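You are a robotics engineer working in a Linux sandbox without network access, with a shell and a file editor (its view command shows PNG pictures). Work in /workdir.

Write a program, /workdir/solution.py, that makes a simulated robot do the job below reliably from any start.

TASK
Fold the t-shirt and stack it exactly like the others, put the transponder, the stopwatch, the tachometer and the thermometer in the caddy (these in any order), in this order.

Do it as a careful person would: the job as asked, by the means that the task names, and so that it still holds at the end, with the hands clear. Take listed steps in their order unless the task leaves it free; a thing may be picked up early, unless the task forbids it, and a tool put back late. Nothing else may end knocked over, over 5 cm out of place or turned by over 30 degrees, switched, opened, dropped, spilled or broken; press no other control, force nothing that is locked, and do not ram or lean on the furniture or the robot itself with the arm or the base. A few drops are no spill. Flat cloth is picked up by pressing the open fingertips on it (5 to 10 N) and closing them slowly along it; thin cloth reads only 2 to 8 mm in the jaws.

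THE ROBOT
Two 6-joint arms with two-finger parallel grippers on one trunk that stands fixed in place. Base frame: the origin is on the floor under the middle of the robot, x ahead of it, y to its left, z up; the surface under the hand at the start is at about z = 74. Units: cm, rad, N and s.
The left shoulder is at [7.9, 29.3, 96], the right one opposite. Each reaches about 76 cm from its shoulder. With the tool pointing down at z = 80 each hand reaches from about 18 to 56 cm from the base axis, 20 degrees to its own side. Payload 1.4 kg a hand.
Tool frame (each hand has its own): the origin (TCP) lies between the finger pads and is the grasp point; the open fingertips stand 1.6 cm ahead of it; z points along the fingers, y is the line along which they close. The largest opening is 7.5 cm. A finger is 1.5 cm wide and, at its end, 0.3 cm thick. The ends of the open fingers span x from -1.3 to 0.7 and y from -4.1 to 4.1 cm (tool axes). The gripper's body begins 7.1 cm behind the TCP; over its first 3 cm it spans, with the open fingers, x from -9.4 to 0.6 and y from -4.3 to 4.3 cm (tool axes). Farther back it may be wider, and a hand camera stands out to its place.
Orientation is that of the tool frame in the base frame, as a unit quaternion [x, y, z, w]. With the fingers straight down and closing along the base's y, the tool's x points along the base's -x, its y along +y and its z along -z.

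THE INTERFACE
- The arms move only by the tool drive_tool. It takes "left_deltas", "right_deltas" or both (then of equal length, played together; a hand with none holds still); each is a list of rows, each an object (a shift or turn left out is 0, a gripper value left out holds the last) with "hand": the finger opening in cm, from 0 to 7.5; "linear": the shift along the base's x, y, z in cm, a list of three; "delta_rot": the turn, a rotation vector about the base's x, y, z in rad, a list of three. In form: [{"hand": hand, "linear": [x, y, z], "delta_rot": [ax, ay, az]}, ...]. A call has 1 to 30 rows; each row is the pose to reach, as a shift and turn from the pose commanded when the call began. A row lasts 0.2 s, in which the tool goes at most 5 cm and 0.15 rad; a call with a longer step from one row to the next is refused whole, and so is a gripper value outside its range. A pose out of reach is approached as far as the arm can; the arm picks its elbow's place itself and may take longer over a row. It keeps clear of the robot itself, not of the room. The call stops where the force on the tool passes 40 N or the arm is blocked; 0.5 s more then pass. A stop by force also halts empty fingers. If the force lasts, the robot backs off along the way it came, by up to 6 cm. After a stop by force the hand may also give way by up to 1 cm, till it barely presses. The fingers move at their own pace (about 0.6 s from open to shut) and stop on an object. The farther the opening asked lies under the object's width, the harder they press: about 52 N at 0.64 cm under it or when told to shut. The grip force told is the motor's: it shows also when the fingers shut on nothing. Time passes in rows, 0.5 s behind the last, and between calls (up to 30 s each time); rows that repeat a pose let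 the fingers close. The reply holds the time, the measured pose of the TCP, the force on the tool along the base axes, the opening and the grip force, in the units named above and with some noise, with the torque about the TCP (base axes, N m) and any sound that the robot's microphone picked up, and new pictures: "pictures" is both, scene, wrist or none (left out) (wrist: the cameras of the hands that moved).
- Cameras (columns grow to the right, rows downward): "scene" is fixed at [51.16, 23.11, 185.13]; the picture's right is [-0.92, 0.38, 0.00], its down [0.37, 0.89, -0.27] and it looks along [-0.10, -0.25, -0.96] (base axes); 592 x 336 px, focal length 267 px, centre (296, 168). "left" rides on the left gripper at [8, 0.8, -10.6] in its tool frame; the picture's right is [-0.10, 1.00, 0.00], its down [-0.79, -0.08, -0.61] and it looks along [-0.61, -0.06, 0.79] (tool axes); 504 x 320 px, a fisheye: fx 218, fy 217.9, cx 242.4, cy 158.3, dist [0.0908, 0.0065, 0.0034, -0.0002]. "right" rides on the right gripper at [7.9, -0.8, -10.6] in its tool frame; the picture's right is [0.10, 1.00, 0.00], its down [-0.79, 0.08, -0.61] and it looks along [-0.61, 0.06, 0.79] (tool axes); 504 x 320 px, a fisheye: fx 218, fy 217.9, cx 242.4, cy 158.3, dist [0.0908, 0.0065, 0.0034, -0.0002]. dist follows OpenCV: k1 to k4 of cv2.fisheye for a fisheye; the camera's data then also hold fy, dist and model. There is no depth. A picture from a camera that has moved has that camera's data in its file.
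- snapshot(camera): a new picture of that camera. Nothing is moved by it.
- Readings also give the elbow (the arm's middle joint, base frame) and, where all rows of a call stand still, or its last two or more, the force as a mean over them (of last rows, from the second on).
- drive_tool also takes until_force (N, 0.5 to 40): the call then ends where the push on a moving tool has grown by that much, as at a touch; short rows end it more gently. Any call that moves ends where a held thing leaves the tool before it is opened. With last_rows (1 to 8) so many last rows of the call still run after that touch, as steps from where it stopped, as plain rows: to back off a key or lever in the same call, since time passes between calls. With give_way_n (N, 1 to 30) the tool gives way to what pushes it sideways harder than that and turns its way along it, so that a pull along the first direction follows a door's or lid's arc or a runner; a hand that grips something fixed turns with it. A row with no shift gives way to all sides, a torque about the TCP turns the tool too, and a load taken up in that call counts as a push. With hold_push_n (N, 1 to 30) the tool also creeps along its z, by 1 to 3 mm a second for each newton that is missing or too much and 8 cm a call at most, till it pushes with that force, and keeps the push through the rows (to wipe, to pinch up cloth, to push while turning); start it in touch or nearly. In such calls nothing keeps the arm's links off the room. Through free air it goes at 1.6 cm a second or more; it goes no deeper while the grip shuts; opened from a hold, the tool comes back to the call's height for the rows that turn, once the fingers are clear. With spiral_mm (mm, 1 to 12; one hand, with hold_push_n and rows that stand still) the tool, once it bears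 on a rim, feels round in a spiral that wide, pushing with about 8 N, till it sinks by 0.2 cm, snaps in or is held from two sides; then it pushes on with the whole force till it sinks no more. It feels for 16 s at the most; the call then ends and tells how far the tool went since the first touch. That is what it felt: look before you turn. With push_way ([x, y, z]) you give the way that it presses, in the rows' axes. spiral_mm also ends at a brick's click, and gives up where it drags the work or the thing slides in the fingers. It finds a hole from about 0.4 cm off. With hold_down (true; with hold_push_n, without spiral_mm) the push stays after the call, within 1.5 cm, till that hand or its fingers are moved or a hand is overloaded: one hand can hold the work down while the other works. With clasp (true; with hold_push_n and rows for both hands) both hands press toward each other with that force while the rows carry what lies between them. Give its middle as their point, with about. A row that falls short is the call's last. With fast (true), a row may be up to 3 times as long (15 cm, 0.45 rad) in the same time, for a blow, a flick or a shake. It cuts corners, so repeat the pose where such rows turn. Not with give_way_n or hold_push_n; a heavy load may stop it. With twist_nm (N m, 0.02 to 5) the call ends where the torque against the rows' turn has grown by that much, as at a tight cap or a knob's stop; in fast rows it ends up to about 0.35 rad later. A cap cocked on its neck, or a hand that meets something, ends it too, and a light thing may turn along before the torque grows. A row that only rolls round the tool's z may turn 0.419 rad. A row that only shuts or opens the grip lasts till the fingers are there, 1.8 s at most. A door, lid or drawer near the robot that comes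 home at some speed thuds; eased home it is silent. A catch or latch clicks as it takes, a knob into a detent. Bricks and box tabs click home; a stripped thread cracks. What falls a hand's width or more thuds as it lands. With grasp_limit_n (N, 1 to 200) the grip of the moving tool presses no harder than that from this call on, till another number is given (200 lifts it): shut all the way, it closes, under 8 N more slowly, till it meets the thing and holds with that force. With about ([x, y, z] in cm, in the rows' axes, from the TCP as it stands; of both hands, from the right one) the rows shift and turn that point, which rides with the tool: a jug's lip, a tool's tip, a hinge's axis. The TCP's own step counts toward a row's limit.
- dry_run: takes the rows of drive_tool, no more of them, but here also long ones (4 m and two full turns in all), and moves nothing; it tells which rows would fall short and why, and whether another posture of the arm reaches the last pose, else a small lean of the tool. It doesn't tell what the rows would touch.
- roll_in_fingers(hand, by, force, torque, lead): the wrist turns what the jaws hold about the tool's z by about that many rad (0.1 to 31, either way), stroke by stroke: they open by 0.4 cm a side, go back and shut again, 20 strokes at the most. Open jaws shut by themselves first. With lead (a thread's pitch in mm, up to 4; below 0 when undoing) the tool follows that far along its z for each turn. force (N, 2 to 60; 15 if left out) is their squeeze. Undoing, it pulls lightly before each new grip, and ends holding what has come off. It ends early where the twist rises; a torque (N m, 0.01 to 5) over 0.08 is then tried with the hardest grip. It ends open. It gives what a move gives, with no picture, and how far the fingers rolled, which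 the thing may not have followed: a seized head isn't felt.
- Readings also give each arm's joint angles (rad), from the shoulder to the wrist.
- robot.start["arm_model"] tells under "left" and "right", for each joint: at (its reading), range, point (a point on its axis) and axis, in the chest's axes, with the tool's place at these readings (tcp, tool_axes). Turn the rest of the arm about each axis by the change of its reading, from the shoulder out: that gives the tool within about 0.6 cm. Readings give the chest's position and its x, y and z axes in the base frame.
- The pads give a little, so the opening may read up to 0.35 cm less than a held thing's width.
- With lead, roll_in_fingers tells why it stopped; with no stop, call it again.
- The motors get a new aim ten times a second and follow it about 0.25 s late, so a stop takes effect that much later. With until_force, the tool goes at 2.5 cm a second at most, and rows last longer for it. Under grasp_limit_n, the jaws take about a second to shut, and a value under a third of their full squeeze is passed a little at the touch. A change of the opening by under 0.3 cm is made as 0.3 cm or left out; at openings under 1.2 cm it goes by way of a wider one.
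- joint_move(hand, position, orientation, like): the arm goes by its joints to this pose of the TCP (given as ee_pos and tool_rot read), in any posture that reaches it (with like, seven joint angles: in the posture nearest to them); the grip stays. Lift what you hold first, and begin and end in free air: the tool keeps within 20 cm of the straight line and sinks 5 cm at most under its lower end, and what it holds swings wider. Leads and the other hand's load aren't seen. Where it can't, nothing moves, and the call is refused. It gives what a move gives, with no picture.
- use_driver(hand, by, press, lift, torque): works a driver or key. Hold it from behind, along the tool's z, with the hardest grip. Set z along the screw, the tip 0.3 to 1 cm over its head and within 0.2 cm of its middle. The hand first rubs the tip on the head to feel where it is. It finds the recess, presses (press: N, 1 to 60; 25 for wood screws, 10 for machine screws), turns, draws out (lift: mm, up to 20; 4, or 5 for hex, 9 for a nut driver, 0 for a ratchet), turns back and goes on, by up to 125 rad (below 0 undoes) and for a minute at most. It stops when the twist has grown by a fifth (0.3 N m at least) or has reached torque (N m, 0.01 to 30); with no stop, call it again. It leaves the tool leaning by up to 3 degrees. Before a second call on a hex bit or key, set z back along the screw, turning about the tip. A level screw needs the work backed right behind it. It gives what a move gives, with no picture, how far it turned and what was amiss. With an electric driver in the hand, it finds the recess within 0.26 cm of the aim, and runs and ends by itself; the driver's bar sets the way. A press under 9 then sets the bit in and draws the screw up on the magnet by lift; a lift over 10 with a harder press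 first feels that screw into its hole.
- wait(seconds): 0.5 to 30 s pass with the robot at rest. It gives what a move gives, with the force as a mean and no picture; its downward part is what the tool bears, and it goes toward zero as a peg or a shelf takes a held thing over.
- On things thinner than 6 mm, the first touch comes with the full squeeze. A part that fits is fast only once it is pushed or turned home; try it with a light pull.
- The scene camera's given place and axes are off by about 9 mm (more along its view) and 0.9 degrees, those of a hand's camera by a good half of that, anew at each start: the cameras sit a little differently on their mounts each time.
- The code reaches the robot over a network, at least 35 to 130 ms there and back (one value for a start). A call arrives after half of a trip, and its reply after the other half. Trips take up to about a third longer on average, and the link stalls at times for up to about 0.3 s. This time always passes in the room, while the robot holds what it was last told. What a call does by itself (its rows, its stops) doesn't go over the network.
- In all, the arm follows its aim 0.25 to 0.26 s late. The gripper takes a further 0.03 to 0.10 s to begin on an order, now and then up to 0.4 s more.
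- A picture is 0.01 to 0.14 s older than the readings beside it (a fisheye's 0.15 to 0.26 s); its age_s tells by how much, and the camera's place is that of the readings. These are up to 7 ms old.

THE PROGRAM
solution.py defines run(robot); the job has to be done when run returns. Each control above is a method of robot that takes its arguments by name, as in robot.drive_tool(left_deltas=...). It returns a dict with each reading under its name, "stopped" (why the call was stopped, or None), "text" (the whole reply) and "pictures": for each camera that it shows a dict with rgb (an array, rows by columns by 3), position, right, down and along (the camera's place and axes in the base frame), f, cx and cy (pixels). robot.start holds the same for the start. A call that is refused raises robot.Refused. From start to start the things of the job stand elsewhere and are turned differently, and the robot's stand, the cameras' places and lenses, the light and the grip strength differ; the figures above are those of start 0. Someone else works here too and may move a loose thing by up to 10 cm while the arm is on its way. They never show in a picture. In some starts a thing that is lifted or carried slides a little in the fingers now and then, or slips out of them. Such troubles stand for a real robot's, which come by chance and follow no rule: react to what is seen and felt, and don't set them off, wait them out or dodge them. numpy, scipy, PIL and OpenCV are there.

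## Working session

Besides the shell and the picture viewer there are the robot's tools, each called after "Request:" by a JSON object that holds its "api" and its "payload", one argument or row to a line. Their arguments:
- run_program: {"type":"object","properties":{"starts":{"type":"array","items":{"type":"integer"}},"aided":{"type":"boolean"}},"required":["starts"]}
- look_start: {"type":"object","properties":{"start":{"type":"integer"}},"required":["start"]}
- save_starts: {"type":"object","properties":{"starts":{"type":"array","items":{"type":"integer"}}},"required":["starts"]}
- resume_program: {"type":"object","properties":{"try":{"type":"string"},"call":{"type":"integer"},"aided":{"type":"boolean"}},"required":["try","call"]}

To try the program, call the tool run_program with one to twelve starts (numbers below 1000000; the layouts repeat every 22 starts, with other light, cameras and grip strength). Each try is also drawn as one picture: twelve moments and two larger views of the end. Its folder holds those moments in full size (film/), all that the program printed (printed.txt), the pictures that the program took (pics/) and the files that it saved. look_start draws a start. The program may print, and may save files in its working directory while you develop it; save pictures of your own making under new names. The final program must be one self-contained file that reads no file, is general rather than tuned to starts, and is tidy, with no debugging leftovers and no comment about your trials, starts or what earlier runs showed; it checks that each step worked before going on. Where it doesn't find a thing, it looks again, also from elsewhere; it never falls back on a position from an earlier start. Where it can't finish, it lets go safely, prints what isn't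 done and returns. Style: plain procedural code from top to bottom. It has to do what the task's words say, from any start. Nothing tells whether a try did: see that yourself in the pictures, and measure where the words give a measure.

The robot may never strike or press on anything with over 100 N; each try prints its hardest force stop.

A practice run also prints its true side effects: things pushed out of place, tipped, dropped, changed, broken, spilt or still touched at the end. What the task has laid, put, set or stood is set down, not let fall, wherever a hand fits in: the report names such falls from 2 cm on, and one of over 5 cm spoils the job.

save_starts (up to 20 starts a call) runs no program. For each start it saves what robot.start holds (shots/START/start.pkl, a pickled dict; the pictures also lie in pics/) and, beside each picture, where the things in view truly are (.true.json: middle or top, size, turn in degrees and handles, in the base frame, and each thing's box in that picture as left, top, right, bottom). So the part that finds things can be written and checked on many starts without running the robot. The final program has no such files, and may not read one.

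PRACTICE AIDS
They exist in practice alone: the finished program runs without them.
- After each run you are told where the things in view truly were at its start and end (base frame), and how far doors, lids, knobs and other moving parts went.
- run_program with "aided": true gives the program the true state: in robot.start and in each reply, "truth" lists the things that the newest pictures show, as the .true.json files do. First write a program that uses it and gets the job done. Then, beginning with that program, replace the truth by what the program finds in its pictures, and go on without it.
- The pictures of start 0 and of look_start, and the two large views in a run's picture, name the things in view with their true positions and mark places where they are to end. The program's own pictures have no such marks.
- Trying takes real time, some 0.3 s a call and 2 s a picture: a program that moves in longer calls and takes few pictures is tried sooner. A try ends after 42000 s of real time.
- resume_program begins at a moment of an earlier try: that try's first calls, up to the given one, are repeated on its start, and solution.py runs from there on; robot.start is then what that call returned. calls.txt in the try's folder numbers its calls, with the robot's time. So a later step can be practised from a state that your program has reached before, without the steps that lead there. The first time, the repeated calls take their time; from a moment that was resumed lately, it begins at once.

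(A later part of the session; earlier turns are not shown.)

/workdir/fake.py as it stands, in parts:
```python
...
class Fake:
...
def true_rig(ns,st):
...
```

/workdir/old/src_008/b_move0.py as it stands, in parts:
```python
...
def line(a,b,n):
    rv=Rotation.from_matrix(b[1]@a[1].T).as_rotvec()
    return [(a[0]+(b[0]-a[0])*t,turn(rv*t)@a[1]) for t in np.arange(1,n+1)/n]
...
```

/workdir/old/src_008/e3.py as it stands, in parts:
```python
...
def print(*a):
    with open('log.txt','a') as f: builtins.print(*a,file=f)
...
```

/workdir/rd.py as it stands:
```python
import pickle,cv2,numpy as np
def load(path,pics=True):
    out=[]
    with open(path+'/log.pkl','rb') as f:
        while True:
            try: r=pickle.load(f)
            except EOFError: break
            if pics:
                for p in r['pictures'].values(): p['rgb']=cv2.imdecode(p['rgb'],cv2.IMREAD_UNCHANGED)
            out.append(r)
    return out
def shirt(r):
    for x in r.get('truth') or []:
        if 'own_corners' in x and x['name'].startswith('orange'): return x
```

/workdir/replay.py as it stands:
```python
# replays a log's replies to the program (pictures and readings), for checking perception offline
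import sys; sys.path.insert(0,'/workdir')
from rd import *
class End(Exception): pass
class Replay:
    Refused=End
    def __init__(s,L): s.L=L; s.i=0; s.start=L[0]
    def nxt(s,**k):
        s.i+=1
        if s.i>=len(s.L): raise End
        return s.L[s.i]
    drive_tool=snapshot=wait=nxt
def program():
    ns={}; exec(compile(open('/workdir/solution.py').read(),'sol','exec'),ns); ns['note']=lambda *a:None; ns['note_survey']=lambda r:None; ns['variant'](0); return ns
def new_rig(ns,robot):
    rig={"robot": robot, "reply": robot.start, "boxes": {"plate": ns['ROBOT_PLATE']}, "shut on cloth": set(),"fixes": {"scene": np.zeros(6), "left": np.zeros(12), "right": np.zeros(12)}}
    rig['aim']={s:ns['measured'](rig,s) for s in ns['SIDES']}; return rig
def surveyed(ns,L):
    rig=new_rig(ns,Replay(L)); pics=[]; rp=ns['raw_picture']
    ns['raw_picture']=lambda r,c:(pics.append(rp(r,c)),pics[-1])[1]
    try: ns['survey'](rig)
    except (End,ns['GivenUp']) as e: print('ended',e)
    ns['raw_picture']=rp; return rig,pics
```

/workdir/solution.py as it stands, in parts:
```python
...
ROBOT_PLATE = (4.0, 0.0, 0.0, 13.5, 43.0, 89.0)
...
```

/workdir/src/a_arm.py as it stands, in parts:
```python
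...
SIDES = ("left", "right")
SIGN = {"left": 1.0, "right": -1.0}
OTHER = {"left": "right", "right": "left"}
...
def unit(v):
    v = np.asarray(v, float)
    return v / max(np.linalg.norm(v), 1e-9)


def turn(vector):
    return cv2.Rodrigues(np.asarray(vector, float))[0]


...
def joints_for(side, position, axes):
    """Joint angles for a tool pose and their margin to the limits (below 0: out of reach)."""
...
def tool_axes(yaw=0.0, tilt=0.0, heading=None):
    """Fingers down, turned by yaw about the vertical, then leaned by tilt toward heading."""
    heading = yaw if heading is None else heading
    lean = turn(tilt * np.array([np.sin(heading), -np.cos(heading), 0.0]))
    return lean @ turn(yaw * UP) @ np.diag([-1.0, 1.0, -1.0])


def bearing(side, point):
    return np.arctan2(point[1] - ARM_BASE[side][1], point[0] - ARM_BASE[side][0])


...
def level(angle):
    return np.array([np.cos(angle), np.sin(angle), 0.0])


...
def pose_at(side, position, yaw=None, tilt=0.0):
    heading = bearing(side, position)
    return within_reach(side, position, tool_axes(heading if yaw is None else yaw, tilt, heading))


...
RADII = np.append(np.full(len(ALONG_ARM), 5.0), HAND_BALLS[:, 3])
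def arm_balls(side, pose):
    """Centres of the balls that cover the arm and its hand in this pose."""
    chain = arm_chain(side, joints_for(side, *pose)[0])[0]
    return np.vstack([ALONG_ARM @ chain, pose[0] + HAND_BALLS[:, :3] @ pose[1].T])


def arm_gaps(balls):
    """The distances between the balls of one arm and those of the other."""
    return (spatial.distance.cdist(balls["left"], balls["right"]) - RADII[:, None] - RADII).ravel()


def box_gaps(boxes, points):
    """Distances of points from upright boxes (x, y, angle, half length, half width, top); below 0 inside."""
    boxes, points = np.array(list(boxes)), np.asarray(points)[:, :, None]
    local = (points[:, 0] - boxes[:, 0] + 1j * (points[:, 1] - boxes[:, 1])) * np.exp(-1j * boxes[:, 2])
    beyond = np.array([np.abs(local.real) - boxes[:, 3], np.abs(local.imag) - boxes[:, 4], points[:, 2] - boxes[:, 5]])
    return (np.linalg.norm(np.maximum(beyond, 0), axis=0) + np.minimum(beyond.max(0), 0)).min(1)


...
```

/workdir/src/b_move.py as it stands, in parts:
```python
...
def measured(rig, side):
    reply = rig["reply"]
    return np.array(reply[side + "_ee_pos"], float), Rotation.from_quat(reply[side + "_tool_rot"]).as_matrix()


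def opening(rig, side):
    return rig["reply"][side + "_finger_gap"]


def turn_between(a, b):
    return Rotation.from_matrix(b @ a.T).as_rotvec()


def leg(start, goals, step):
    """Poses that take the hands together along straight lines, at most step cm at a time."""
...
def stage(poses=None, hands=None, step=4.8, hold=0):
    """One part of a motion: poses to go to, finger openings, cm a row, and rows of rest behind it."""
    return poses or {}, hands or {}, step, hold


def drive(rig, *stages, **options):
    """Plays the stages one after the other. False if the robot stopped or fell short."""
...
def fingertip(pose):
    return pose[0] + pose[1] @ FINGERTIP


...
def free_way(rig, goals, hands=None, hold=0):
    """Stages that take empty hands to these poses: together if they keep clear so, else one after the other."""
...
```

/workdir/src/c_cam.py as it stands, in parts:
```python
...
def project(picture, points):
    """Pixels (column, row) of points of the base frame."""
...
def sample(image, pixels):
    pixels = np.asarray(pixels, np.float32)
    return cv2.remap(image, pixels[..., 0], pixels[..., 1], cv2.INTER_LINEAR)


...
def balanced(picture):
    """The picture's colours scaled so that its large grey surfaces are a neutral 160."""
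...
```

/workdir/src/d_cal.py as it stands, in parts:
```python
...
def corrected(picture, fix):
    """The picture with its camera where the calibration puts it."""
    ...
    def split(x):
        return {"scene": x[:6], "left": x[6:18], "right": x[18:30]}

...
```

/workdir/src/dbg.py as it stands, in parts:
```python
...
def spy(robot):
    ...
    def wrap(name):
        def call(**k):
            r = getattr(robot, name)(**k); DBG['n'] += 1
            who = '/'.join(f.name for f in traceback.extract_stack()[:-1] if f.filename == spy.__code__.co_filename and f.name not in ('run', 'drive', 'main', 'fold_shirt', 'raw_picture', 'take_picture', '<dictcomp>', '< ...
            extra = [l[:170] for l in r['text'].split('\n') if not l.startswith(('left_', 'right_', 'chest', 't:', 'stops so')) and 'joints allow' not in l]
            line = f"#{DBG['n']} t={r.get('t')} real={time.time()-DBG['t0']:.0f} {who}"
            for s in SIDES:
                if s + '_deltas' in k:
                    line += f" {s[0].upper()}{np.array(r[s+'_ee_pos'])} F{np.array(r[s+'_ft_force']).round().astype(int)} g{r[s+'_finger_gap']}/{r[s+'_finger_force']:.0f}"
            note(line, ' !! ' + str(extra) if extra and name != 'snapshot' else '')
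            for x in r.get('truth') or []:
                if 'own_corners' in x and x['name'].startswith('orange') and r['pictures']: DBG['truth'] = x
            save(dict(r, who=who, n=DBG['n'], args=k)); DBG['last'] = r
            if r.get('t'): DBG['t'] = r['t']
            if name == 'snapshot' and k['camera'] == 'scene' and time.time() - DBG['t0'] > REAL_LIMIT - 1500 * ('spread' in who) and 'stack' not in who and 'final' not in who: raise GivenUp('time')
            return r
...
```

View /workdir/v/s.png

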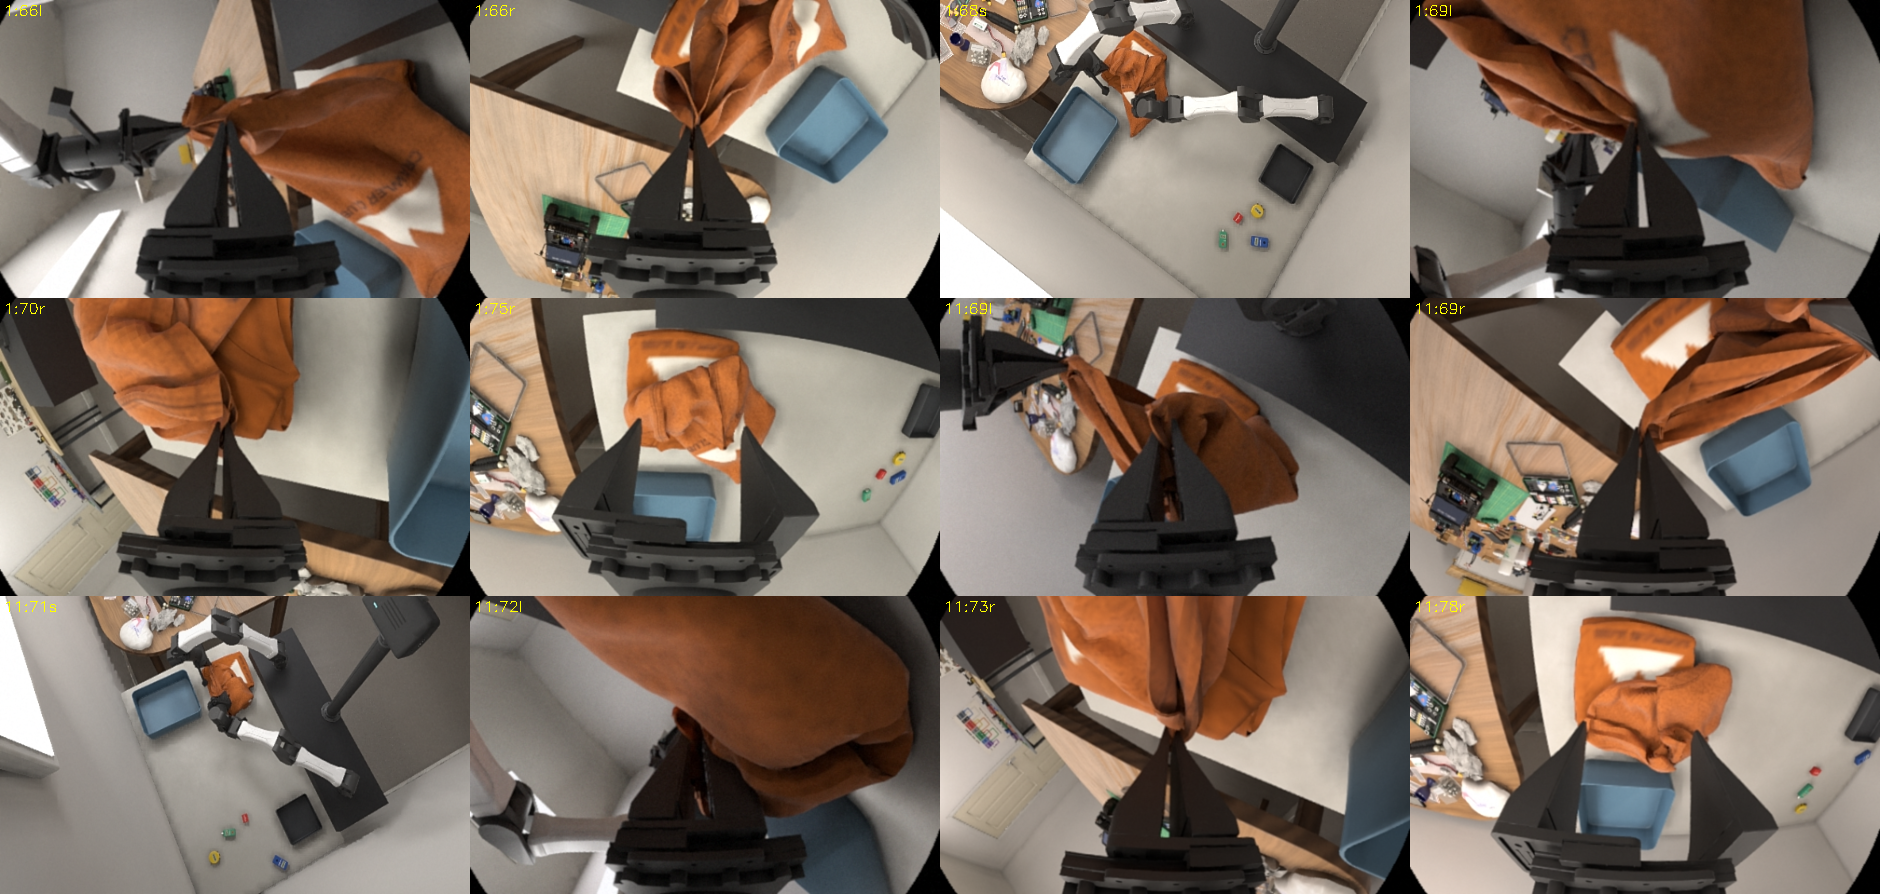

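View /workdir/runs/010_start1/film.png

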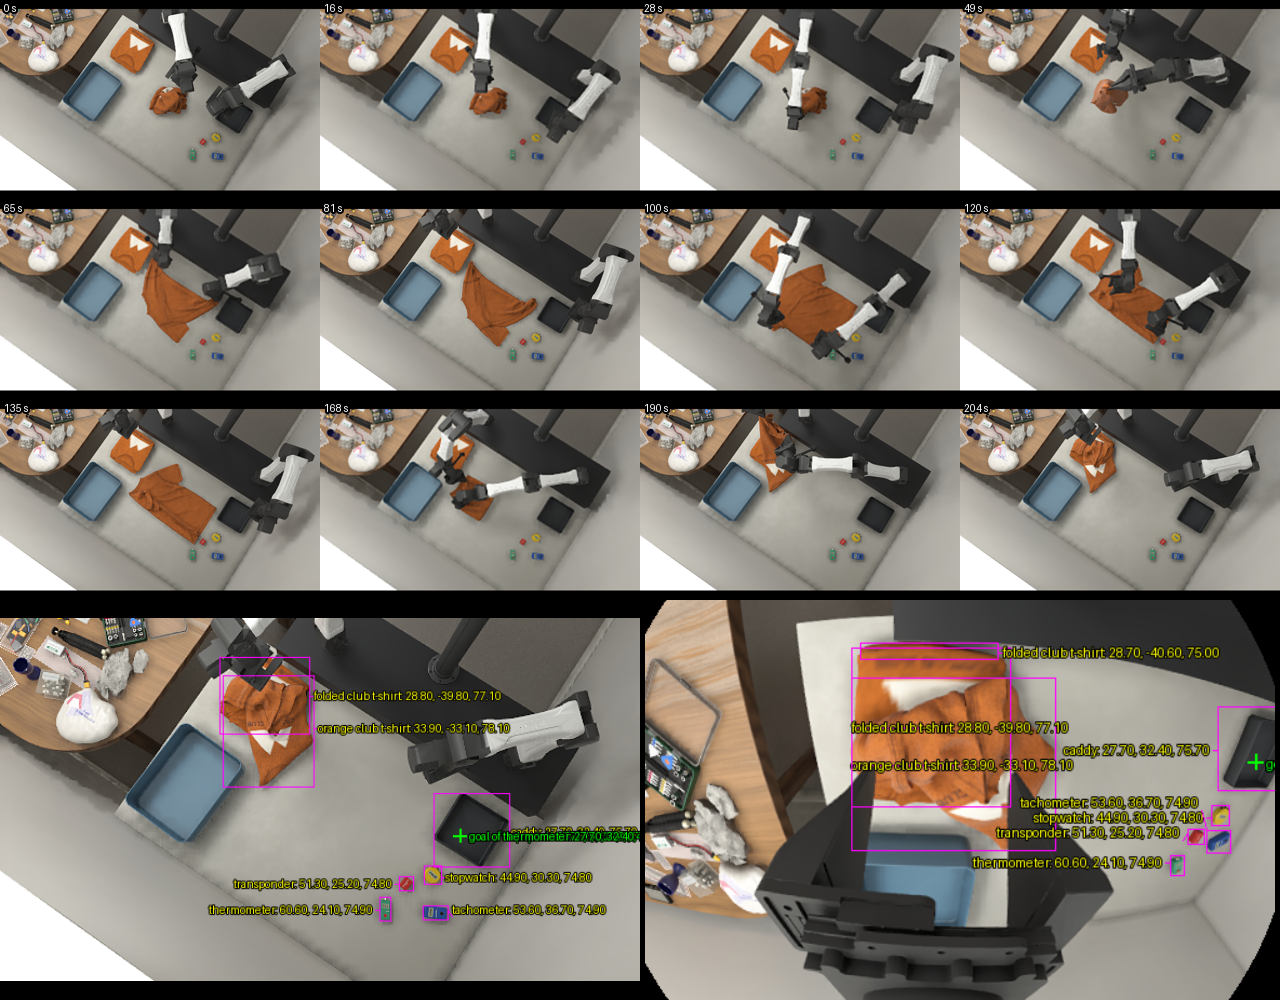

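```bash
cd /workdir && cat > ev.py <<'EOF'
from replay import *
from fake import true_rig
import re
ns=program(); globals().update({k:v for k,v in ns.items() if not k.startswith('__')})
def aims(L):
    rig=dict(reply=L[0]); aim={s:measured(rig,s) for s in SIDES}; out={}
    for r in L[1:]:
        a=r['args']; rows={s:[(aim[s][0]+x['linear'],turn(x['delta_rot'])@aim[s][1]) for x in a[s+'_deltas']] for s in SIDES if s+'_deltas' in a}
        if not rows or 'left_ee_pos' not in r: continue
        out[r['n']]=(dict(aim),rows)
        for s in rows: aim[s]=measured(dict(reply=r),s) if r['stopped'] or 'out of reach' in r['text'] else rows[s][-1]
    return out
if __name__=='__main__':
  for a in sys.argv[2:]:
    st,n=map(int,a.split(':')); L=load(f'runs/{sys.argv[1]}_start{st}',False); A=aims(L); r=L[n]; aim,rows=A[n]; k=int(re.search(r'row (\d+)',r['text']).group(1))-1
    f,rig=true_rig(ns,st%22); print('==',a,'row',k+1,'of',len(list(rows.values())[0]))
    for i in (k-1,k,None):
        P={s:(rows[s][i] if s in rows else aim[s]) if i is not None else measured(dict(reply=r),s) for s in SIDES}; B={s:arm_balls(s,P[s]) for s in SIDES}; D=arm_gaps(B)
        print(' gap',round(D.min(),1),divmod(D.argmin(),len(RADII)),end=' ')
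        for s in SIDES:
            g=min((round((box_gaps([b],B[s])-RADII).min(),1),nm[:6],(box_gaps([b],B[s])-RADII).argmin()) for nm,b in rig['boxes'].items())
            print(s[0],fingertip(P[s]),joints_for(s,*P[s])[0] if i is not None else np.delete(r[s+'_joint angles'],2),*g,end=' ')
        print()
EOF
python3 ev.py 010 1:34 9:35 10:60 3:37 6:55 0:75 7:74 5:28 8:27 1:49 | sed 's/  */ /g'; grep -B3 '^#34' runs/010_start1/log.txt | cut -c1-250
```

```text
== 1:34 row 26 of 26
 gap 13.7 (16, 16) l [28.6 18.5 72.5] [-0.5 0.6 2.2 0.4 0. -0.2] 1.7 plate 19 r [56.7 8.8 72.5] [ 0.6 1.3 0.9 0.3 0.4 -0.5] 2.0 plate 0 
 gap 13.7 (16, 16) l [28.6 18.5 72.5] [-0.5 0.6 2.2 0.4 0. -0.2] 1.7 plate 19 r [56.7 8.8 72.5] [ 0.6 1.3 0.9 0.3 0.4 -0.5] 2.0 plate 0 
 gap 14.5 (16, 16) l [29.6 19.6 74.3] [0.5 0.5 2.2 0.5 1.7 0.2] 2.0 plate 0 r [59. 9.6 75.9] [ 0.6 1.3 0.8 0.3 1.1 -0.5] 2.0 plate 0 
== 9:35 row 9 of 13
 gap 20.1 (16, 16) l [56.3 22.5 72.5] [-0.2 1.3 0.6 1.1 -0. 0.1] 2.0 plate 0 r [62.9 -8.8 71.8] [ 0.3 1.3 0.8 0.6 0.3 -0.5] 2.0 plate 0 
 gap 19.7 (16, 16) l [56.3 22.5 72.5] [-0.2 1.3 0.6 1.1 -0. 0.1] 2.0 plate 0 r [62.5 -8.4 71.8] [ 0.3 1.3 0.8 0.5 0.3 -0.5] 2.0 plate 0 
 gap 20.5 (16, 16) l [57. 23.2 74.7] [ 0.1 1.3 0.6 1.1 1.6 -0.1] 2.0 plate 0 r [63.9 -8.4 74.8] [ 0.3 1.3 0.8 0.6 1.3 -0.5] 2.0 plate 0 
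== 10:60 row 20 of 26
 gap 5.4 (5, 13) l [55.6 32. 72.5] [-0. 1.4 0.5 1.2 0.1 0.5] 0.4 thermo 14 r [36.1 33.8 72.5] [ 1.1 1.4 0.8 -0.1 -0.1 0.5] 2.0 plate 0 
 gap 5.4 (5, 13) l [55.6 32. 72.5] [-0. 1.4 0.5 1.2 0.1 0.5] 0.4 thermo 14 r [36.1 33.8 72.5] [ 1.1 1.4 0.8 -0.1 -0.1 0.5] 2.0 plate 0 
 gap 5.5 (5, 13) l [57.1 32.1 77.8] [ 0. 1.3 0.6 1.2 1.7 -0.6] 2.0 plate 0 r [37.8 35.7 77.9] [ 1.1 1.4 0.8 -0.2 1.7 0.5] 2.0 plate 0 
== 3:37 row 13 of 13
 gap 16.4 (16, 16) l [63. 21.2 77.4] [-0.3 1.3 0.5 1.1 0.1 1.2] 2.0 plate 0 r [ 57.9 -13.4 77.4] [ 0.3 1.3 0.5 1.2 0.2 -1.3] 2.0 plate 0 
 gap 17.5 (16, 16) l [65.5 21.3 75.3] [-0.2 1.3 0.5 0.9 0. 1.2] 2.0 plate 0 r [ 60.4 -13.2 75.3] [ 0.3 1.3 0.5 1.1 0.2 -1.2] 2.0 plate 0 
 gap 17.1 (16, 16) l [65.1 20.9 75.7] [ 0.2 1.3 0.6 0.9 1.6 -1.2] 2.0 plate 0 r [ 60.2 -13. 76.7] [ 0.3 1.3 0.6 1.1 1.4 -1.2] 2.0 plate 0 
== 6:55 row 10 of 10
 gap 19.2 (16, 16) l [64.3 12.8 76.3] [-0.3 1.3 0.5 0.8 -0.1 0.8] 2.0 plate 0 r [ 57.1 -21.4 76.3] [ 0.2 1.3 0.5 1.3 0.2 -1.4] 2.0 plate 0 
 gap 19.9 (16, 16) l [65.5 12.8 75.3] [-0.3 1.4 0.5 0.8 -0.1 0.8] 2.0 plate 0 r [ 58.4 -21.4 75.3] [ 0.2 1.3 0.5 1.3 0.3 -1.5] 2.0 plate 0 
 gap 19.6 (16, 16) l [63.2 12.9 72.7] [ 0.3 1.4 0.5 0.9 1.5 -0.8] 2.0 plate 0 r [ 58.2 -21.3 75.4] [ 0.2 1.3 0.5 1.3 1.3 -1.5] 2.0 plate 0 
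== 0:75 row 5 of 30
 gap 5.0 (5, 13) l [51.2 18.2 83. ] [-0.2 1.1 0.7 1.4 -0.2 -0.1] 2.0 plate 0 r [35.2 18.4 83. ] [ 1.1 0.8 1.5 0.2 -0.4 0.6] 2.0 plate 0 
 gap 4.2 (19, 16) l [51.1 15.8 85.4] [-0.2 1.1 0.7 1.4 -0.2 -0.3] 2.0 plate 0 r [35.2 16.1 85.4] [ 1.1 0.7 1.5 0.3 -0.5 0.7] 1.6 plate 19 
 gap 4.5 (19, 16) l [51. 16.7 84.2] [0.2 1.1 0.7 1.4 1.4 0.3] 2.0 plate 0 r [35.1 16.2 85.2] [1.1 0.7 1.5 0.3 2. 0.7] 1.6 plate 19 
== 7:74 row 4 of 25
 gap 4.9 (19, 16) l [51.7 19.7 80.4] [-0.2 1.2 0.7 1.3 -0.1 -0.1] 2.0 plate 0 r [35.8 17.8 80.4] [ 1.1 0.8 1.4 0.2 -0.4 0.6] 2.0 plate 0 
 gap 5.0 (19, 16) l [51.8 18.9 83. ] [-0.2 1.2 0.5 1.4 -0.1 -0.1] 2.0 plate 0 r [35.9 17.1 83. ] [ 1.1 0.8 1.4 0.3 -0.3 0.6] 2.0 plate 0 
 gap 4.8 (5, 13) l [51.8 19.4 82. ] [0.2 1.2 0.6 1.4 1.4 0.1] 2.0 plate 0 r [36.1 18. 81.3] [1.1 0.8 1.4 0.2 1.9 0.6] 2.0 plate 0 
== 5:28 row 8 of 30
 gap 5.0 (7, 13) l [59.1 17.9 87.2] [-0.2 0.8 1. 0.8 -0.1 0.1] 2.0 plate 0 r [27.4 17. 87.8] [ 1.1 0.7 1.2 0.7 0.2 -0.3] 2.0 plate 0 
 gap 3.9 (6, 13) l [59.2 18.7 88.9] [-0.2 0.9 0.9 0.9 -0.1 0. ] 2.0 plate 0 r [27.4 14.7 89.6] [ 1.1 0.8 1. 1. 0.1 -0.3] 2.0 plate 0 
 gap 5.1 (4, 16) l [58.9 17.9 87.7] [ 0.2 0.9 1. 0.9 1.5 -0.1] 2.0 plate 0 r [27.2 16.7 87.3] [ 1.1 0.7 1.2 0.7 1.4 -0.2] 2.0 plate 0 
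== 8:27 row 14 of 26
 gap 6.0 (13, 16) l [25.6 22.1 86. ] [-0.3 0.3 2. 1.1 -0. -0.1] 2.0 plate 0 r [45.2 8.7 86. ] [ 0.7 0.9 1. 0.8 0.3 -0.7] 2.0 plate 0 
 gap 5.0 (13, 16) l [25.9 21. 85. ] [-0.4 0.3 2. 1.1 -0. -0.1] 2.0 plate 0 r [46.9 12.8 85. ] [ 0.7 1.2 0.5 1. 0.4 -0.8] 2.0 plate 0 
 gap 5.9 (13, 16) l [25.8 22. 86. ] [0.3 0.3 2. 1.1 1.6 0.1] 2.0 plate 0 r [46.2 10.6 85.5] [ 0.7 1. 0.8 0.9 1.2 -0.8] 2.0 plate 0 
== 1:49 row 21 of 28
 gap 19.2 (16, 16) l [30.7 18.3 75.5] [-0.6 0.4 2.2 0.5 -0. 1. ] 2.0 plate 0 r [ 23.2 -14.9 75.3] [ 0.5 0.3 2.5 0.5 0.5 -1.7] 0.9 plate 16 
 gap 19.2 (16, 16) l [30.7 18.3 74.2] [-0.6 0.5 2.3 0.4 -0. 1. ] 2.0 plate 0 r [ 23.2 -14.9 74. ] [ 0.5 0.3 2.5 0.4 0.5 -1.7] 0.9 plate 16 
 gap 19.1 (16, 16) l [30.6 18.3 74.1] [ 0.6 0.5 2.3 0.4 1.6 -1. ] 2.0 plate 0 r [ 23.3 -15. 75.1] [ 0.5 0.3 2.5 0.5 1.1 -1.7] 0.8 plate 16 
FLAT missing [336.9375, 407.875] outside 0.0 awkward 279.8
SIDE OPTIONS [(1.86, -1.09, 6.22, 0.59), (2.38, 2.05, 3.08, 0.78)]
PINCH {'left': (array([28.6, 18.5]), -1.27, [-0.02, 0.04, -1.0], -0.29), 'right': (array([56.7,  8.8]), 3.04, [0.25, 0.66, -0.7], 1.22)}
#34 t=76.1 real=1969 spread_shirt/lay_by_side/pinch L[29.8 19.4 75.9] F[-1  0  2] g0.0/42 R[58.5  8.6 77.1] F[-1  0  0] g0.24/60  !! ['stopped in row 26 (left hand): the force on the tool passed its limit at 114 N (the readings are from after the sto
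```

```bash
cd /workdir && cat > view6.py <<'EOF'
# view6.py run cols scale start:n,n ... calibrated plan views with the pinches that followed
from replay import *
import re,os
ns=program(); globals().update({k:v for k,v in ns.items() if not k.startswith('__')})
def states(run,st):
    f=f'v/st_{run}_{st}.pkl'
    if not os.path.exists(f):
        L=load(f'runs/{run}_start{st}'); last=[r for r in L if 'rig' in r]
        rig=dict(last[-1]['rig']) if last else surveyed(ns,L)[0]; rig.pop('robot',0); rig.pop('reply',0)
        pickle.dump((rig,{r['n']:dict(pic=corrected(r['pictures']['scene'],rig['fixes']['scene']),truth=shirt(r),who=r['who']) for r in L if 'scene' in r['pictures']}),open(f,'wb'))
    return pickle.load(open(f,'rb'))
def canvas(rig,pic,k,z=74.5,mid=None,x0=14,x1=76,w=31):
    mid=rig['middle'] if mid is None else mid
    X,Y=np.meshgrid(np.arange(x1,x0,-1/k),mid+np.arange(w,-w,-1/k),indexing='ij')
    im=np.clip(sample(balanced(pic),project(pic,np.dstack([X,Y,X*0+z])))[...,::-1]*1.3,0,255).astype(np.uint8).copy()
    return im,lambda p:(int((mid+w-p[1])*k),int((x1-p[0])*k))
def sheet(ims,c):
    ims=ims+[0*ims[0]]*(-len(ims)%c); cv2.imwrite('v/s.png',np.vstack([np.hstack(ims[i:i+c]) for i in range(0,len(ims),c)]))
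if __name__=='__main__':
  run=sys.argv[1]; ims=[]
  for a in sys.argv[4:]:
    st,b=a.split(':'); rig,S=states(run,int(st)); txt=open(f'runs/{run}_start{st}/log.txt').read()
    for n in (map(int,b.split(',')) if b else [n for n in S if 'look_at' in S[n]['who']][1:]):
        im,to=canvas(rig,S[n]['pic'],float(sys.argv[3])); t=S[n]['truth']
        if t:
            for c,p in zip('ABCDN',t['own_corners']+[t['neck']]): cv2.circle(im,to(p),2,(255,255,0),-1); cv2.putText(im,c,to(p),0,0.45,(255,255,0))
        m=re.search(r'^PINCH.*',txt[txt.index(f'#{n} '):],re.M)
        for p in re.findall(r'array\(\[ *([-\d.]+) *, *([-\d.]+) *\]\), ([-\d.]+)',m.group(0)) if m else []:
            p=np.array(p,float); cv2.circle(im,to(p),3,(0,255,0),-1); cv2.line(im,to(p),to(p-4.8*level(p[2])),(0,255,0))
        cv2.putText(im,f"{st}#{n}",(3,15),0,0.5,(0,0,0)); ims.append(im)
  sheet(ims,int(sys.argv[2]))
EOF
python3 view6.py 010 5 6 7:33,39,45,51,57 0:33,40,46,52,58 2:34,40,46,52,58
```

```text
(no output)
```

View /workdir/v/s.png

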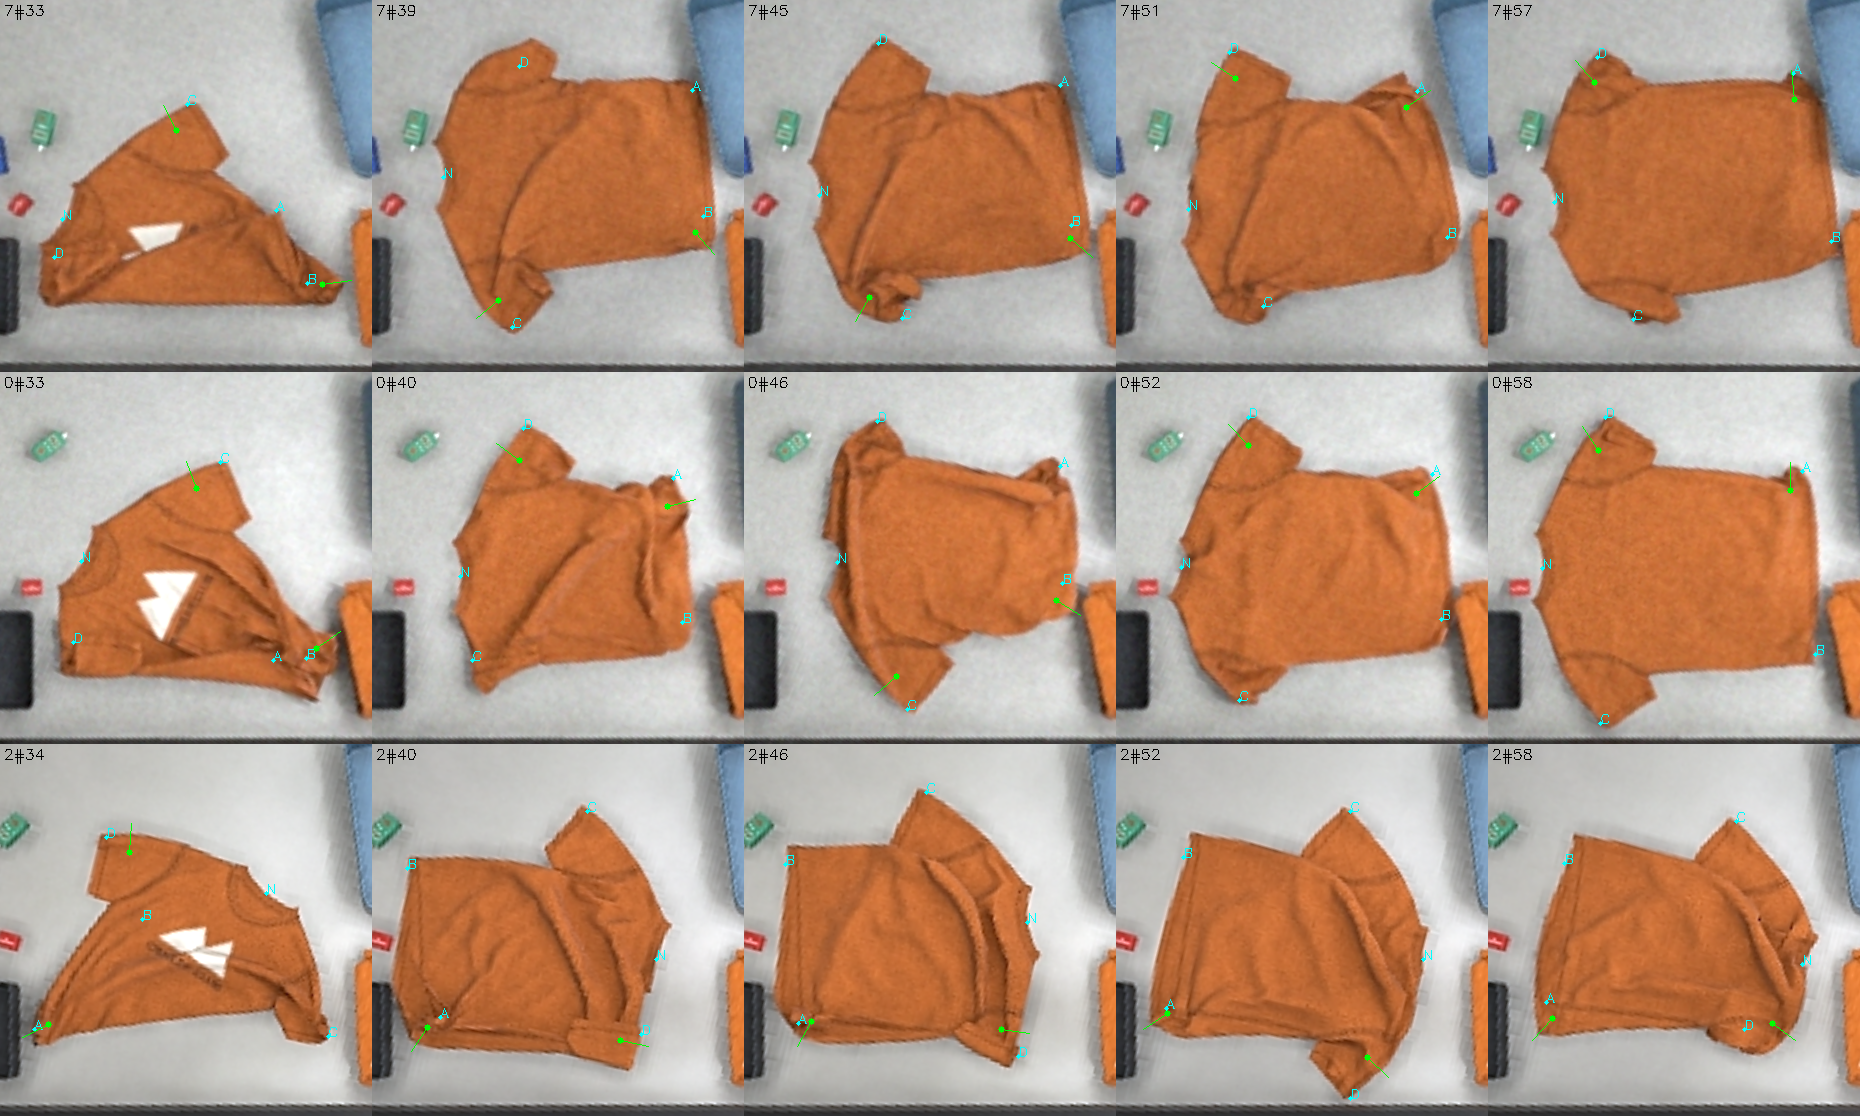

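```bash
cd /workdir && cat > exp_dry.py <<'EOF'

def run(robot):
    import os, re, pickle, time
    rng = np.random.default_rng(int.from_bytes(os.urandom(4), 'big')); t0 = time.time()
    rig = {"robot": robot, "reply": robot.start, "boxes": {"plate": ROBOT_PLATE}}
    rig["aim"] = {s: measured(rig, s) for s in SIDES}
    out = []
    def rnd(s, lo, hi):
        while True:
            p = rng.uniform(lo, hi); a = tool_axes(bearing(s, p) + rng.uniform(-2, 2), rng.uniform(0, 1.1), bearing(s, p) + rng.normal() * 1.3)
            if joints_for(s, p, a)[1] > 0.1: return p, a
    def gaps(s, pose):
        B = {s: arm_balls(s, pose), OTHER[s]: arm_balls(OTHER[s], rig["aim"][OTHER[s]])}
        return arm_gaps(B).min(), (box_gaps([ROBOT_PLATE], B[s]) - RADII).min()
    def probe(s, kind):
        for _ in range(3000):
            a = rnd(s, [20, -45, 75], [62, 45, 112]) if kind == 0 else rnd(s, [18, -45, 74], [32, 45, 92]); g = gaps(s, a)
            if not ((8 < g[0] < 11 and g[1] > 3) if kind == 0 else (g[0] > 14 and 3 < g[1] < 5)): continue
            d = unit(rng.normal(size=3)); b = (a[0] + (10, 6)[kind] * d, a[1]); h = gaps(s, b)
            if joints_for(s, *b)[1] < 0.05 or b[0][2] < 74 or not ((h[0] < 1.5 and h[1] > 3) if kind == 0 else (h[1] < -1.2 and h[0] > 10)): continue
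            way = leg(rig["aim"], {s: a}, 8); way = way[::-1][::max(len(way) // 5, 1)][::-1][-6:]
            if any(gaps(s, w[s])[0] < 8 or gaps(s, w[s])[1] < 2.5 for w in way): continue
            P = [w[s] for w in way] + [(a[0] + t * (b[0] - a[0]), a[1]) for t in np.arange(1, 17) / 16]
            p0, a0 = rig["aim"][s]
            try: r = robot.dry_run(**{s + "_deltas": [dict(linear=(p - p0).tolist(), delta_rot=turn_between(a0, x).tolist()) for p, x in P]})
            except robot.Refused as e: print('refused', e); return
            out.append(dict(s=s, kind=kind, P=P, other=measured(rig, OTHER[s]), other_aim=rig["aim"][OTHER[s]], text=r["text"], gap=opening(rig, s)))
            return
    home = {s: pose_at(s, [29, 36 * SIGN[s], 104], 0) for s in SIDES}
    while time.time() - t0 < 200:
        s = SIDES[rng.integers(2)]; o = OTHER[s]
        if not drive(rig, *free_way(rig, home, {x: 5 for x in SIDES})): print(rig["reply"]["text"][-900:]); break
        while True:
            pose = rnd(o, [30, -8, 97], [52, 8, 105]); g = gaps(o, pose)
            if g[0] > 12 and g[1] > 4: break
        if not drive(rig, stage({o: pose}, hold=2)): continue
        for i in range(30): probe(s, int(i % 3 == 0))
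    pickle.dump(out, open('dry.pkl', 'wb')); print(len(out))
EOF
cat src/a_arm.py src/b_move.py exp_dry.py > solution.py
```

```text
(no output)
```

Request:
{"api": "run_program", "payload": {
  "starts": [3,5,7,9],
  "aided": true
}}

```text
start 3: the program crashed; ended at 0 s after 0 calls; force stops 0; side effects: none; picture: runs/011_start3/film.png
truly, at the start (base frame, cm): orange club t-shirt middle [44.0, 5.3, 77.7], its own corners (two of the hem, then the upper outer ends) [[45.2, -1.5, 74.2], [42.2, 2.9, 74.2], [43.0, 16.3, 74.1], [50.3, 3.9, 74.5]], the middle of its top edge [44.7, 8.7, 79.8], 16% lying open; transponder middle [44.0, 33.5, 74.8], turned -105.0 degrees; race caddy top [28.2, 41.7, 74.4], turned -90.0 degrees; stopwatch middle [55.4, 50.1, 74.8], turned -87.0 degrees; tachometer middle [51.2, 43.2, 74.9], turned 72.0 degrees; thermometer middle [59.4, 32.2, 74.9], turned -13.0 degrees; caddy middle [28.2, 41.7, 75.7], turned -90.0 degrees; folded club t-shirt middle [30.1, -32.8, 77.1], turned -89.0 degrees; folded club t-shirt middle [29.9, -33.6, 75.0], turned -91.0 degrees
truly, at the end (base frame, cm): orange club t-shirt middle [44.0, 5.3, 77.7], its own corners (two of the hem, then the upper outer ends) [[45.2, -1.5, 74.2], [42.2, 2.9, 74.2], [43.0, 16.3, 74.1], [50.3, 3.9, 74.5]], the middle of its top edge [44.7, 8.7, 79.8], 16% lying open; transponder middle [44.0, 33.5, 74.8], turned -105.0 degrees; race caddy top [28.2, 41.7, 74.4], turned -90.0 degrees; stopwatch middle [55.4, 50.1, 74.8], turned -87.0 degrees; tachometer middle [51.2, 43.2, 74.9], turned 72.0 degrees; thermometer middle [59.4, 32.2, 74.9], turned -13.0 degrees; caddy middle [28.2, 41.7, 75.7], turned -90.0 degrees; folded club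 t-shirt middle [30.1, -32.8, 77.1], turned -89.0 degrees; folded club t-shirt middle [29.9, -33.6, 75.0], turned -91.0 degrees
Traceback (most recent call last):
  File "solution.py", line 301, in run
    rig = {"robot": robot, "reply": robot.start, "boxes": {"plate": ROBOT_PLATE}}
                                                                    ^^^^^^^^^^^
NameError: name 'ROBOT_PLATE' is not defined

start 5: the program crashed; ended at 0 s after 0 calls; force stops 0; side effects: none; picture: runs/011_start5/film.png
truly, at the start (base frame, cm): orange club t-shirt middle [47.0, 7.7, 77.7], its own corners (two of the hem, then the upper outer ends) [[45.8, 14.5, 74.2], [48.8, 10.0, 74.2], [48.0, -3.3, 74.1], [40.7, 9.1, 74.5]], the middle of its top edge [46.3, 4.3, 79.8], 17% lying open; transponder middle [46.2, 33.2, 74.8], turned -71.0 degrees; race caddy top [33.2, 41.7, 74.4], turned -90.0 degrees; stopwatch middle [59.9, 41.8, 74.8], turned 97.0 degrees; tachometer middle [47.4, 55.3, 74.9], turned 98.0 degrees; thermometer middle [57.7, 32.3, 74.9], turned -62.0 degrees; caddy middle [33.2, 41.7, 75.7], turned -90.0 degrees; folded club t-shirt middle [37.8, -32.0, 77.1], turned -87.0 degrees; folded club t-shirt middle [37.7, -32.6, 75.0], turned -90.0 degrees
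truly, at the end (base frame, cm): orange club t-shirt middle [47.0, 7.7, 77.7], its own corners (two of the hem, then the upper outer ends) [[45.8, 14.5, 74.2], [48.8, 10.0, 74.2], [48.0, -3.3, 74.1], [40.7, 9.1, 74.5]], the middle of its top edge [46.3, 4.3, 79.8], 17% lying open; transponder middle [46.2, 33.2, 74.8], turned -71.0 degrees; race caddy top [33.2, 41.7, 74.4], turned -90.0 degrees; stopwatch middle [59.9, 41.8, 74.8], turned 97.0 degrees; tachometer middle [47.4, 55.3, 74.9], turned 98.0 degrees; thermometer middle [57.7, 32.3, 74.9], turned -62.0 degrees; caddy middle [33.2, 41.7, 75.7], turned -90.0 degrees; folded club t-shirt middle [37.8, -32.0, 77.1], turned -87.0 degrees; folded club t-shirt middle [37.7, -32.6, 75.0], turned -90.0 degrees
Traceback (most recent call last):
  File "solution.py", line 301, in run
    rig = {"robot": robot, "reply": robot.start, "boxes": {"plate": ROBOT_PLATE}}
                                                                    ^^^^^^^^^^^
NameError: name 'ROBOT_PLATE' is not defined

start 7: the program crashed; ended at 0 s after 0 calls; force stops 0; side effects: none; picture: runs/011_start7/film.png
truly, at the start (base frame, cm): orange club t-shirt middle [44.0, 5.3, 77.7], its own corners (two of the hem, then the upper outer ends) [[45.2, -1.5, 74.2], [42.2, 3.0, 74.2], [43.0, 16.3, 74.1], [50.3, 3.9, 74.5]], the middle of its top edge [44.7, 8.7, 79.8], 16% lying open; transponder middle [41.6, 33.4, 74.8], turned -40.0 degrees; race caddy top [28.2, 41.7, 74.4], turned -90.0 degrees; stopwatch middle [50.6, 48.0, 74.8], turned 93.0 degrees; tachometer middle [49.7, 37.9, 74.9], turned -80.0 degrees; thermometer middle [53.9, 29.7, 74.9], turned 82.0 degrees; caddy middle [28.2, 41.7, 75.7], turned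 -90.0 degrees; folded club t-shirt middle [30.0, -32.2, 77.1], turned -88.0 degrees; folded club t-shirt middle [29.7, -33.0, 75.0], turned -91.0 degrees
truly, at the end (base frame, cm): orange club t-shirt middle [44.0, 5.3, 77.7], its own corners (two of the hem, then the upper outer ends) [[45.2, -1.5, 74.2], [42.2, 3.0, 74.2], [43.0, 16.3, 74.1], [50.3, 3.9, 74.5]], the middle of its top edge [44.7, 8.7, 79.8], 16% lying open; transponder middle [41.6, 33.4, 74.8], turned -40.0 degrees; race caddy top [28.2, 41.7, 74.4], turned -90.0 degrees; stopwatch middle [50.6, 48.0, 74.8], turned 93.0 degrees; tachometer middle [49.7, 37.9, 74.9], turned -80.0 degrees; thermometer middle [53.9, 29.7, 74.9], turned 82.0 degrees; caddy middle [28.2, 41.7, 75.7], turned -90.0 degrees; folded club t-shirt middle [30.0, -32.2, 77.1], turned -88.0 degrees; folded club t-shirt middle [29.7, -33.0, 75.0], turned -91.0 degrees
Traceback (most recent call last):
  File "solution.py", line 301, in run
    rig = {"robot": robot, "reply": robot.start, "boxes": {"plate": ROBOT_PLATE}}
                                                                    ^^^^^^^^^^^
NameError: name 'ROBOT_PLATE' is not defined

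start 9: the program crashed; ended at 0 s after 0 calls; force stops 0; side effects: none; picture: runs/011_start9/film.png
truly, at the start (base frame, cm): orange club t-shirt middle [42.0, 7.7, 77.7], its own corners (two of the hem, then the upper outer ends) [[40.8, 14.5, 74.2], [43.8, 10.0, 74.2], [43.0, -3.3, 74.1], [35.7, 9.1, 74.5]], the middle of its top edge [41.3, 4.3, 79.8], 17% lying open; transponder middle [47.8, 36.0, 74.8], turned -71.0 degrees; race caddy top [28.2, 41.7, 74.4], turned -90.0 degrees; stopwatch middle [43.4, 45.5, 74.8], turned -99.0 degrees; tachometer middle [43.8, 53.5, 74.9], turned -145.0 degrees; thermometer middle [61.8, 34.0, 74.9], turned 114.0 degrees; caddy middle [28.2, 41.7, 75.7], turned -90.0 degrees; folded club t-shirt middle [31.1, -33.0, 77.1], turned -91.0 degrees; folded club t-shirt middle [30.8, -33.9, 75.0], turned -93.0 degrees
truly, at the end (base frame, cm): orange club t-shirt middle [42.0, 7.7, 77.7], its own corners (two of the hem, then the upper outer ends) [[40.8, 14.5, 74.2], [43.8, 10.0, 74.2], [43.0, -3.3, 74.1], [35.7, 9.1, 74.5]], the middle of its top edge [41.3, 4.3, 79.8], 17% lying open; transponder middle [47.8, 36.0, 74.8], turned -71.0 degrees; race caddy top [28.2, 41.7, 74.4], turned -90.0 degrees; stopwatch middle [43.4, 45.5, 74.8], turned -99.0 degrees; tachometer middle [43.8, 53.5, 74.9], turned -145.0 degrees; thermometer middle [61.8, 34.0, 74.9], turned 114.0 degrees; caddy middle [28.2, 41.7, 75.7], turned -90.0 degrees; folded club t-shirt middle [31.1, -33.0, 77.1], turned -91.0 degrees; folded club t-shirt middle [30.8, -33.9, 75.0], turned -93.0 degrees
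Traceback (most recent call last):
  File "solution.py", line 301, in run
    rig = {"robot": robot, "reply": robot.start, "boxes": {"plate": ROBOT_PLATE}}
                                                                    ^^^^^^^^^^^
NameError: name 'ROBOT_PLATE' is not defined
```

```bash
cd /workdir && sed -i '1a ROBOT_PLATE = (4.0, 0.0, 0.0, 13.5, 43.0, 89.0)' exp_dry.py && sed -i 's/t0 < 200/t0 < 400/' exp_dry.py && cat src/a_arm.py src/b_move.py exp_dry.py > solution.py && cd v && python3 - <<'EOF'
import sys; sys.path.insert(0,'/workdir')
from fake import *
ns={}; exec(compile(open('/workdir/solution.py').read().replace('t0 < 400','t0 < 15'),'sol','exec'),ns)
f=Fake(ns,3); f.dry_run=lambda **k:dict(text='x'); ns['run'](f)
EOF
```

```text
Still running in the background as job /tmp/bash_jobs.1000/414ea16050b6 (pid 6063).
```

```bash
kill -- -$(cat /tmp/bash_jobs.1000/414ea16050b6/pid) 2>/dev/null; cd /workdir && sed -i 's/(box_gaps(\[ROBOT_PLATE\], B\[s\]) - RADII).min()/(box_gaps([ROBOT_PLATE], B[s]) - RADII)[6:].min()/' exp_dry.py && cat src/a_arm.py src/b_move.py exp_dry.py > solution.py && cd v && timeout 120 python3 - <<'EOF'
import sys; sys.path.insert(0,'/workdir')
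from fake import *
ns={}; exec(compile(open('/workdir/solution.py').read().replace('t0 < 400','t0 < 15'),'sol','exec'),ns)
import time; t=time.time()
f=Fake(ns,3); f.dry_run=lambda **k:dict(text='x'); ns['run'](f); print(time.time()-t)
EOF
```

```text
89
21.99080514907837
```

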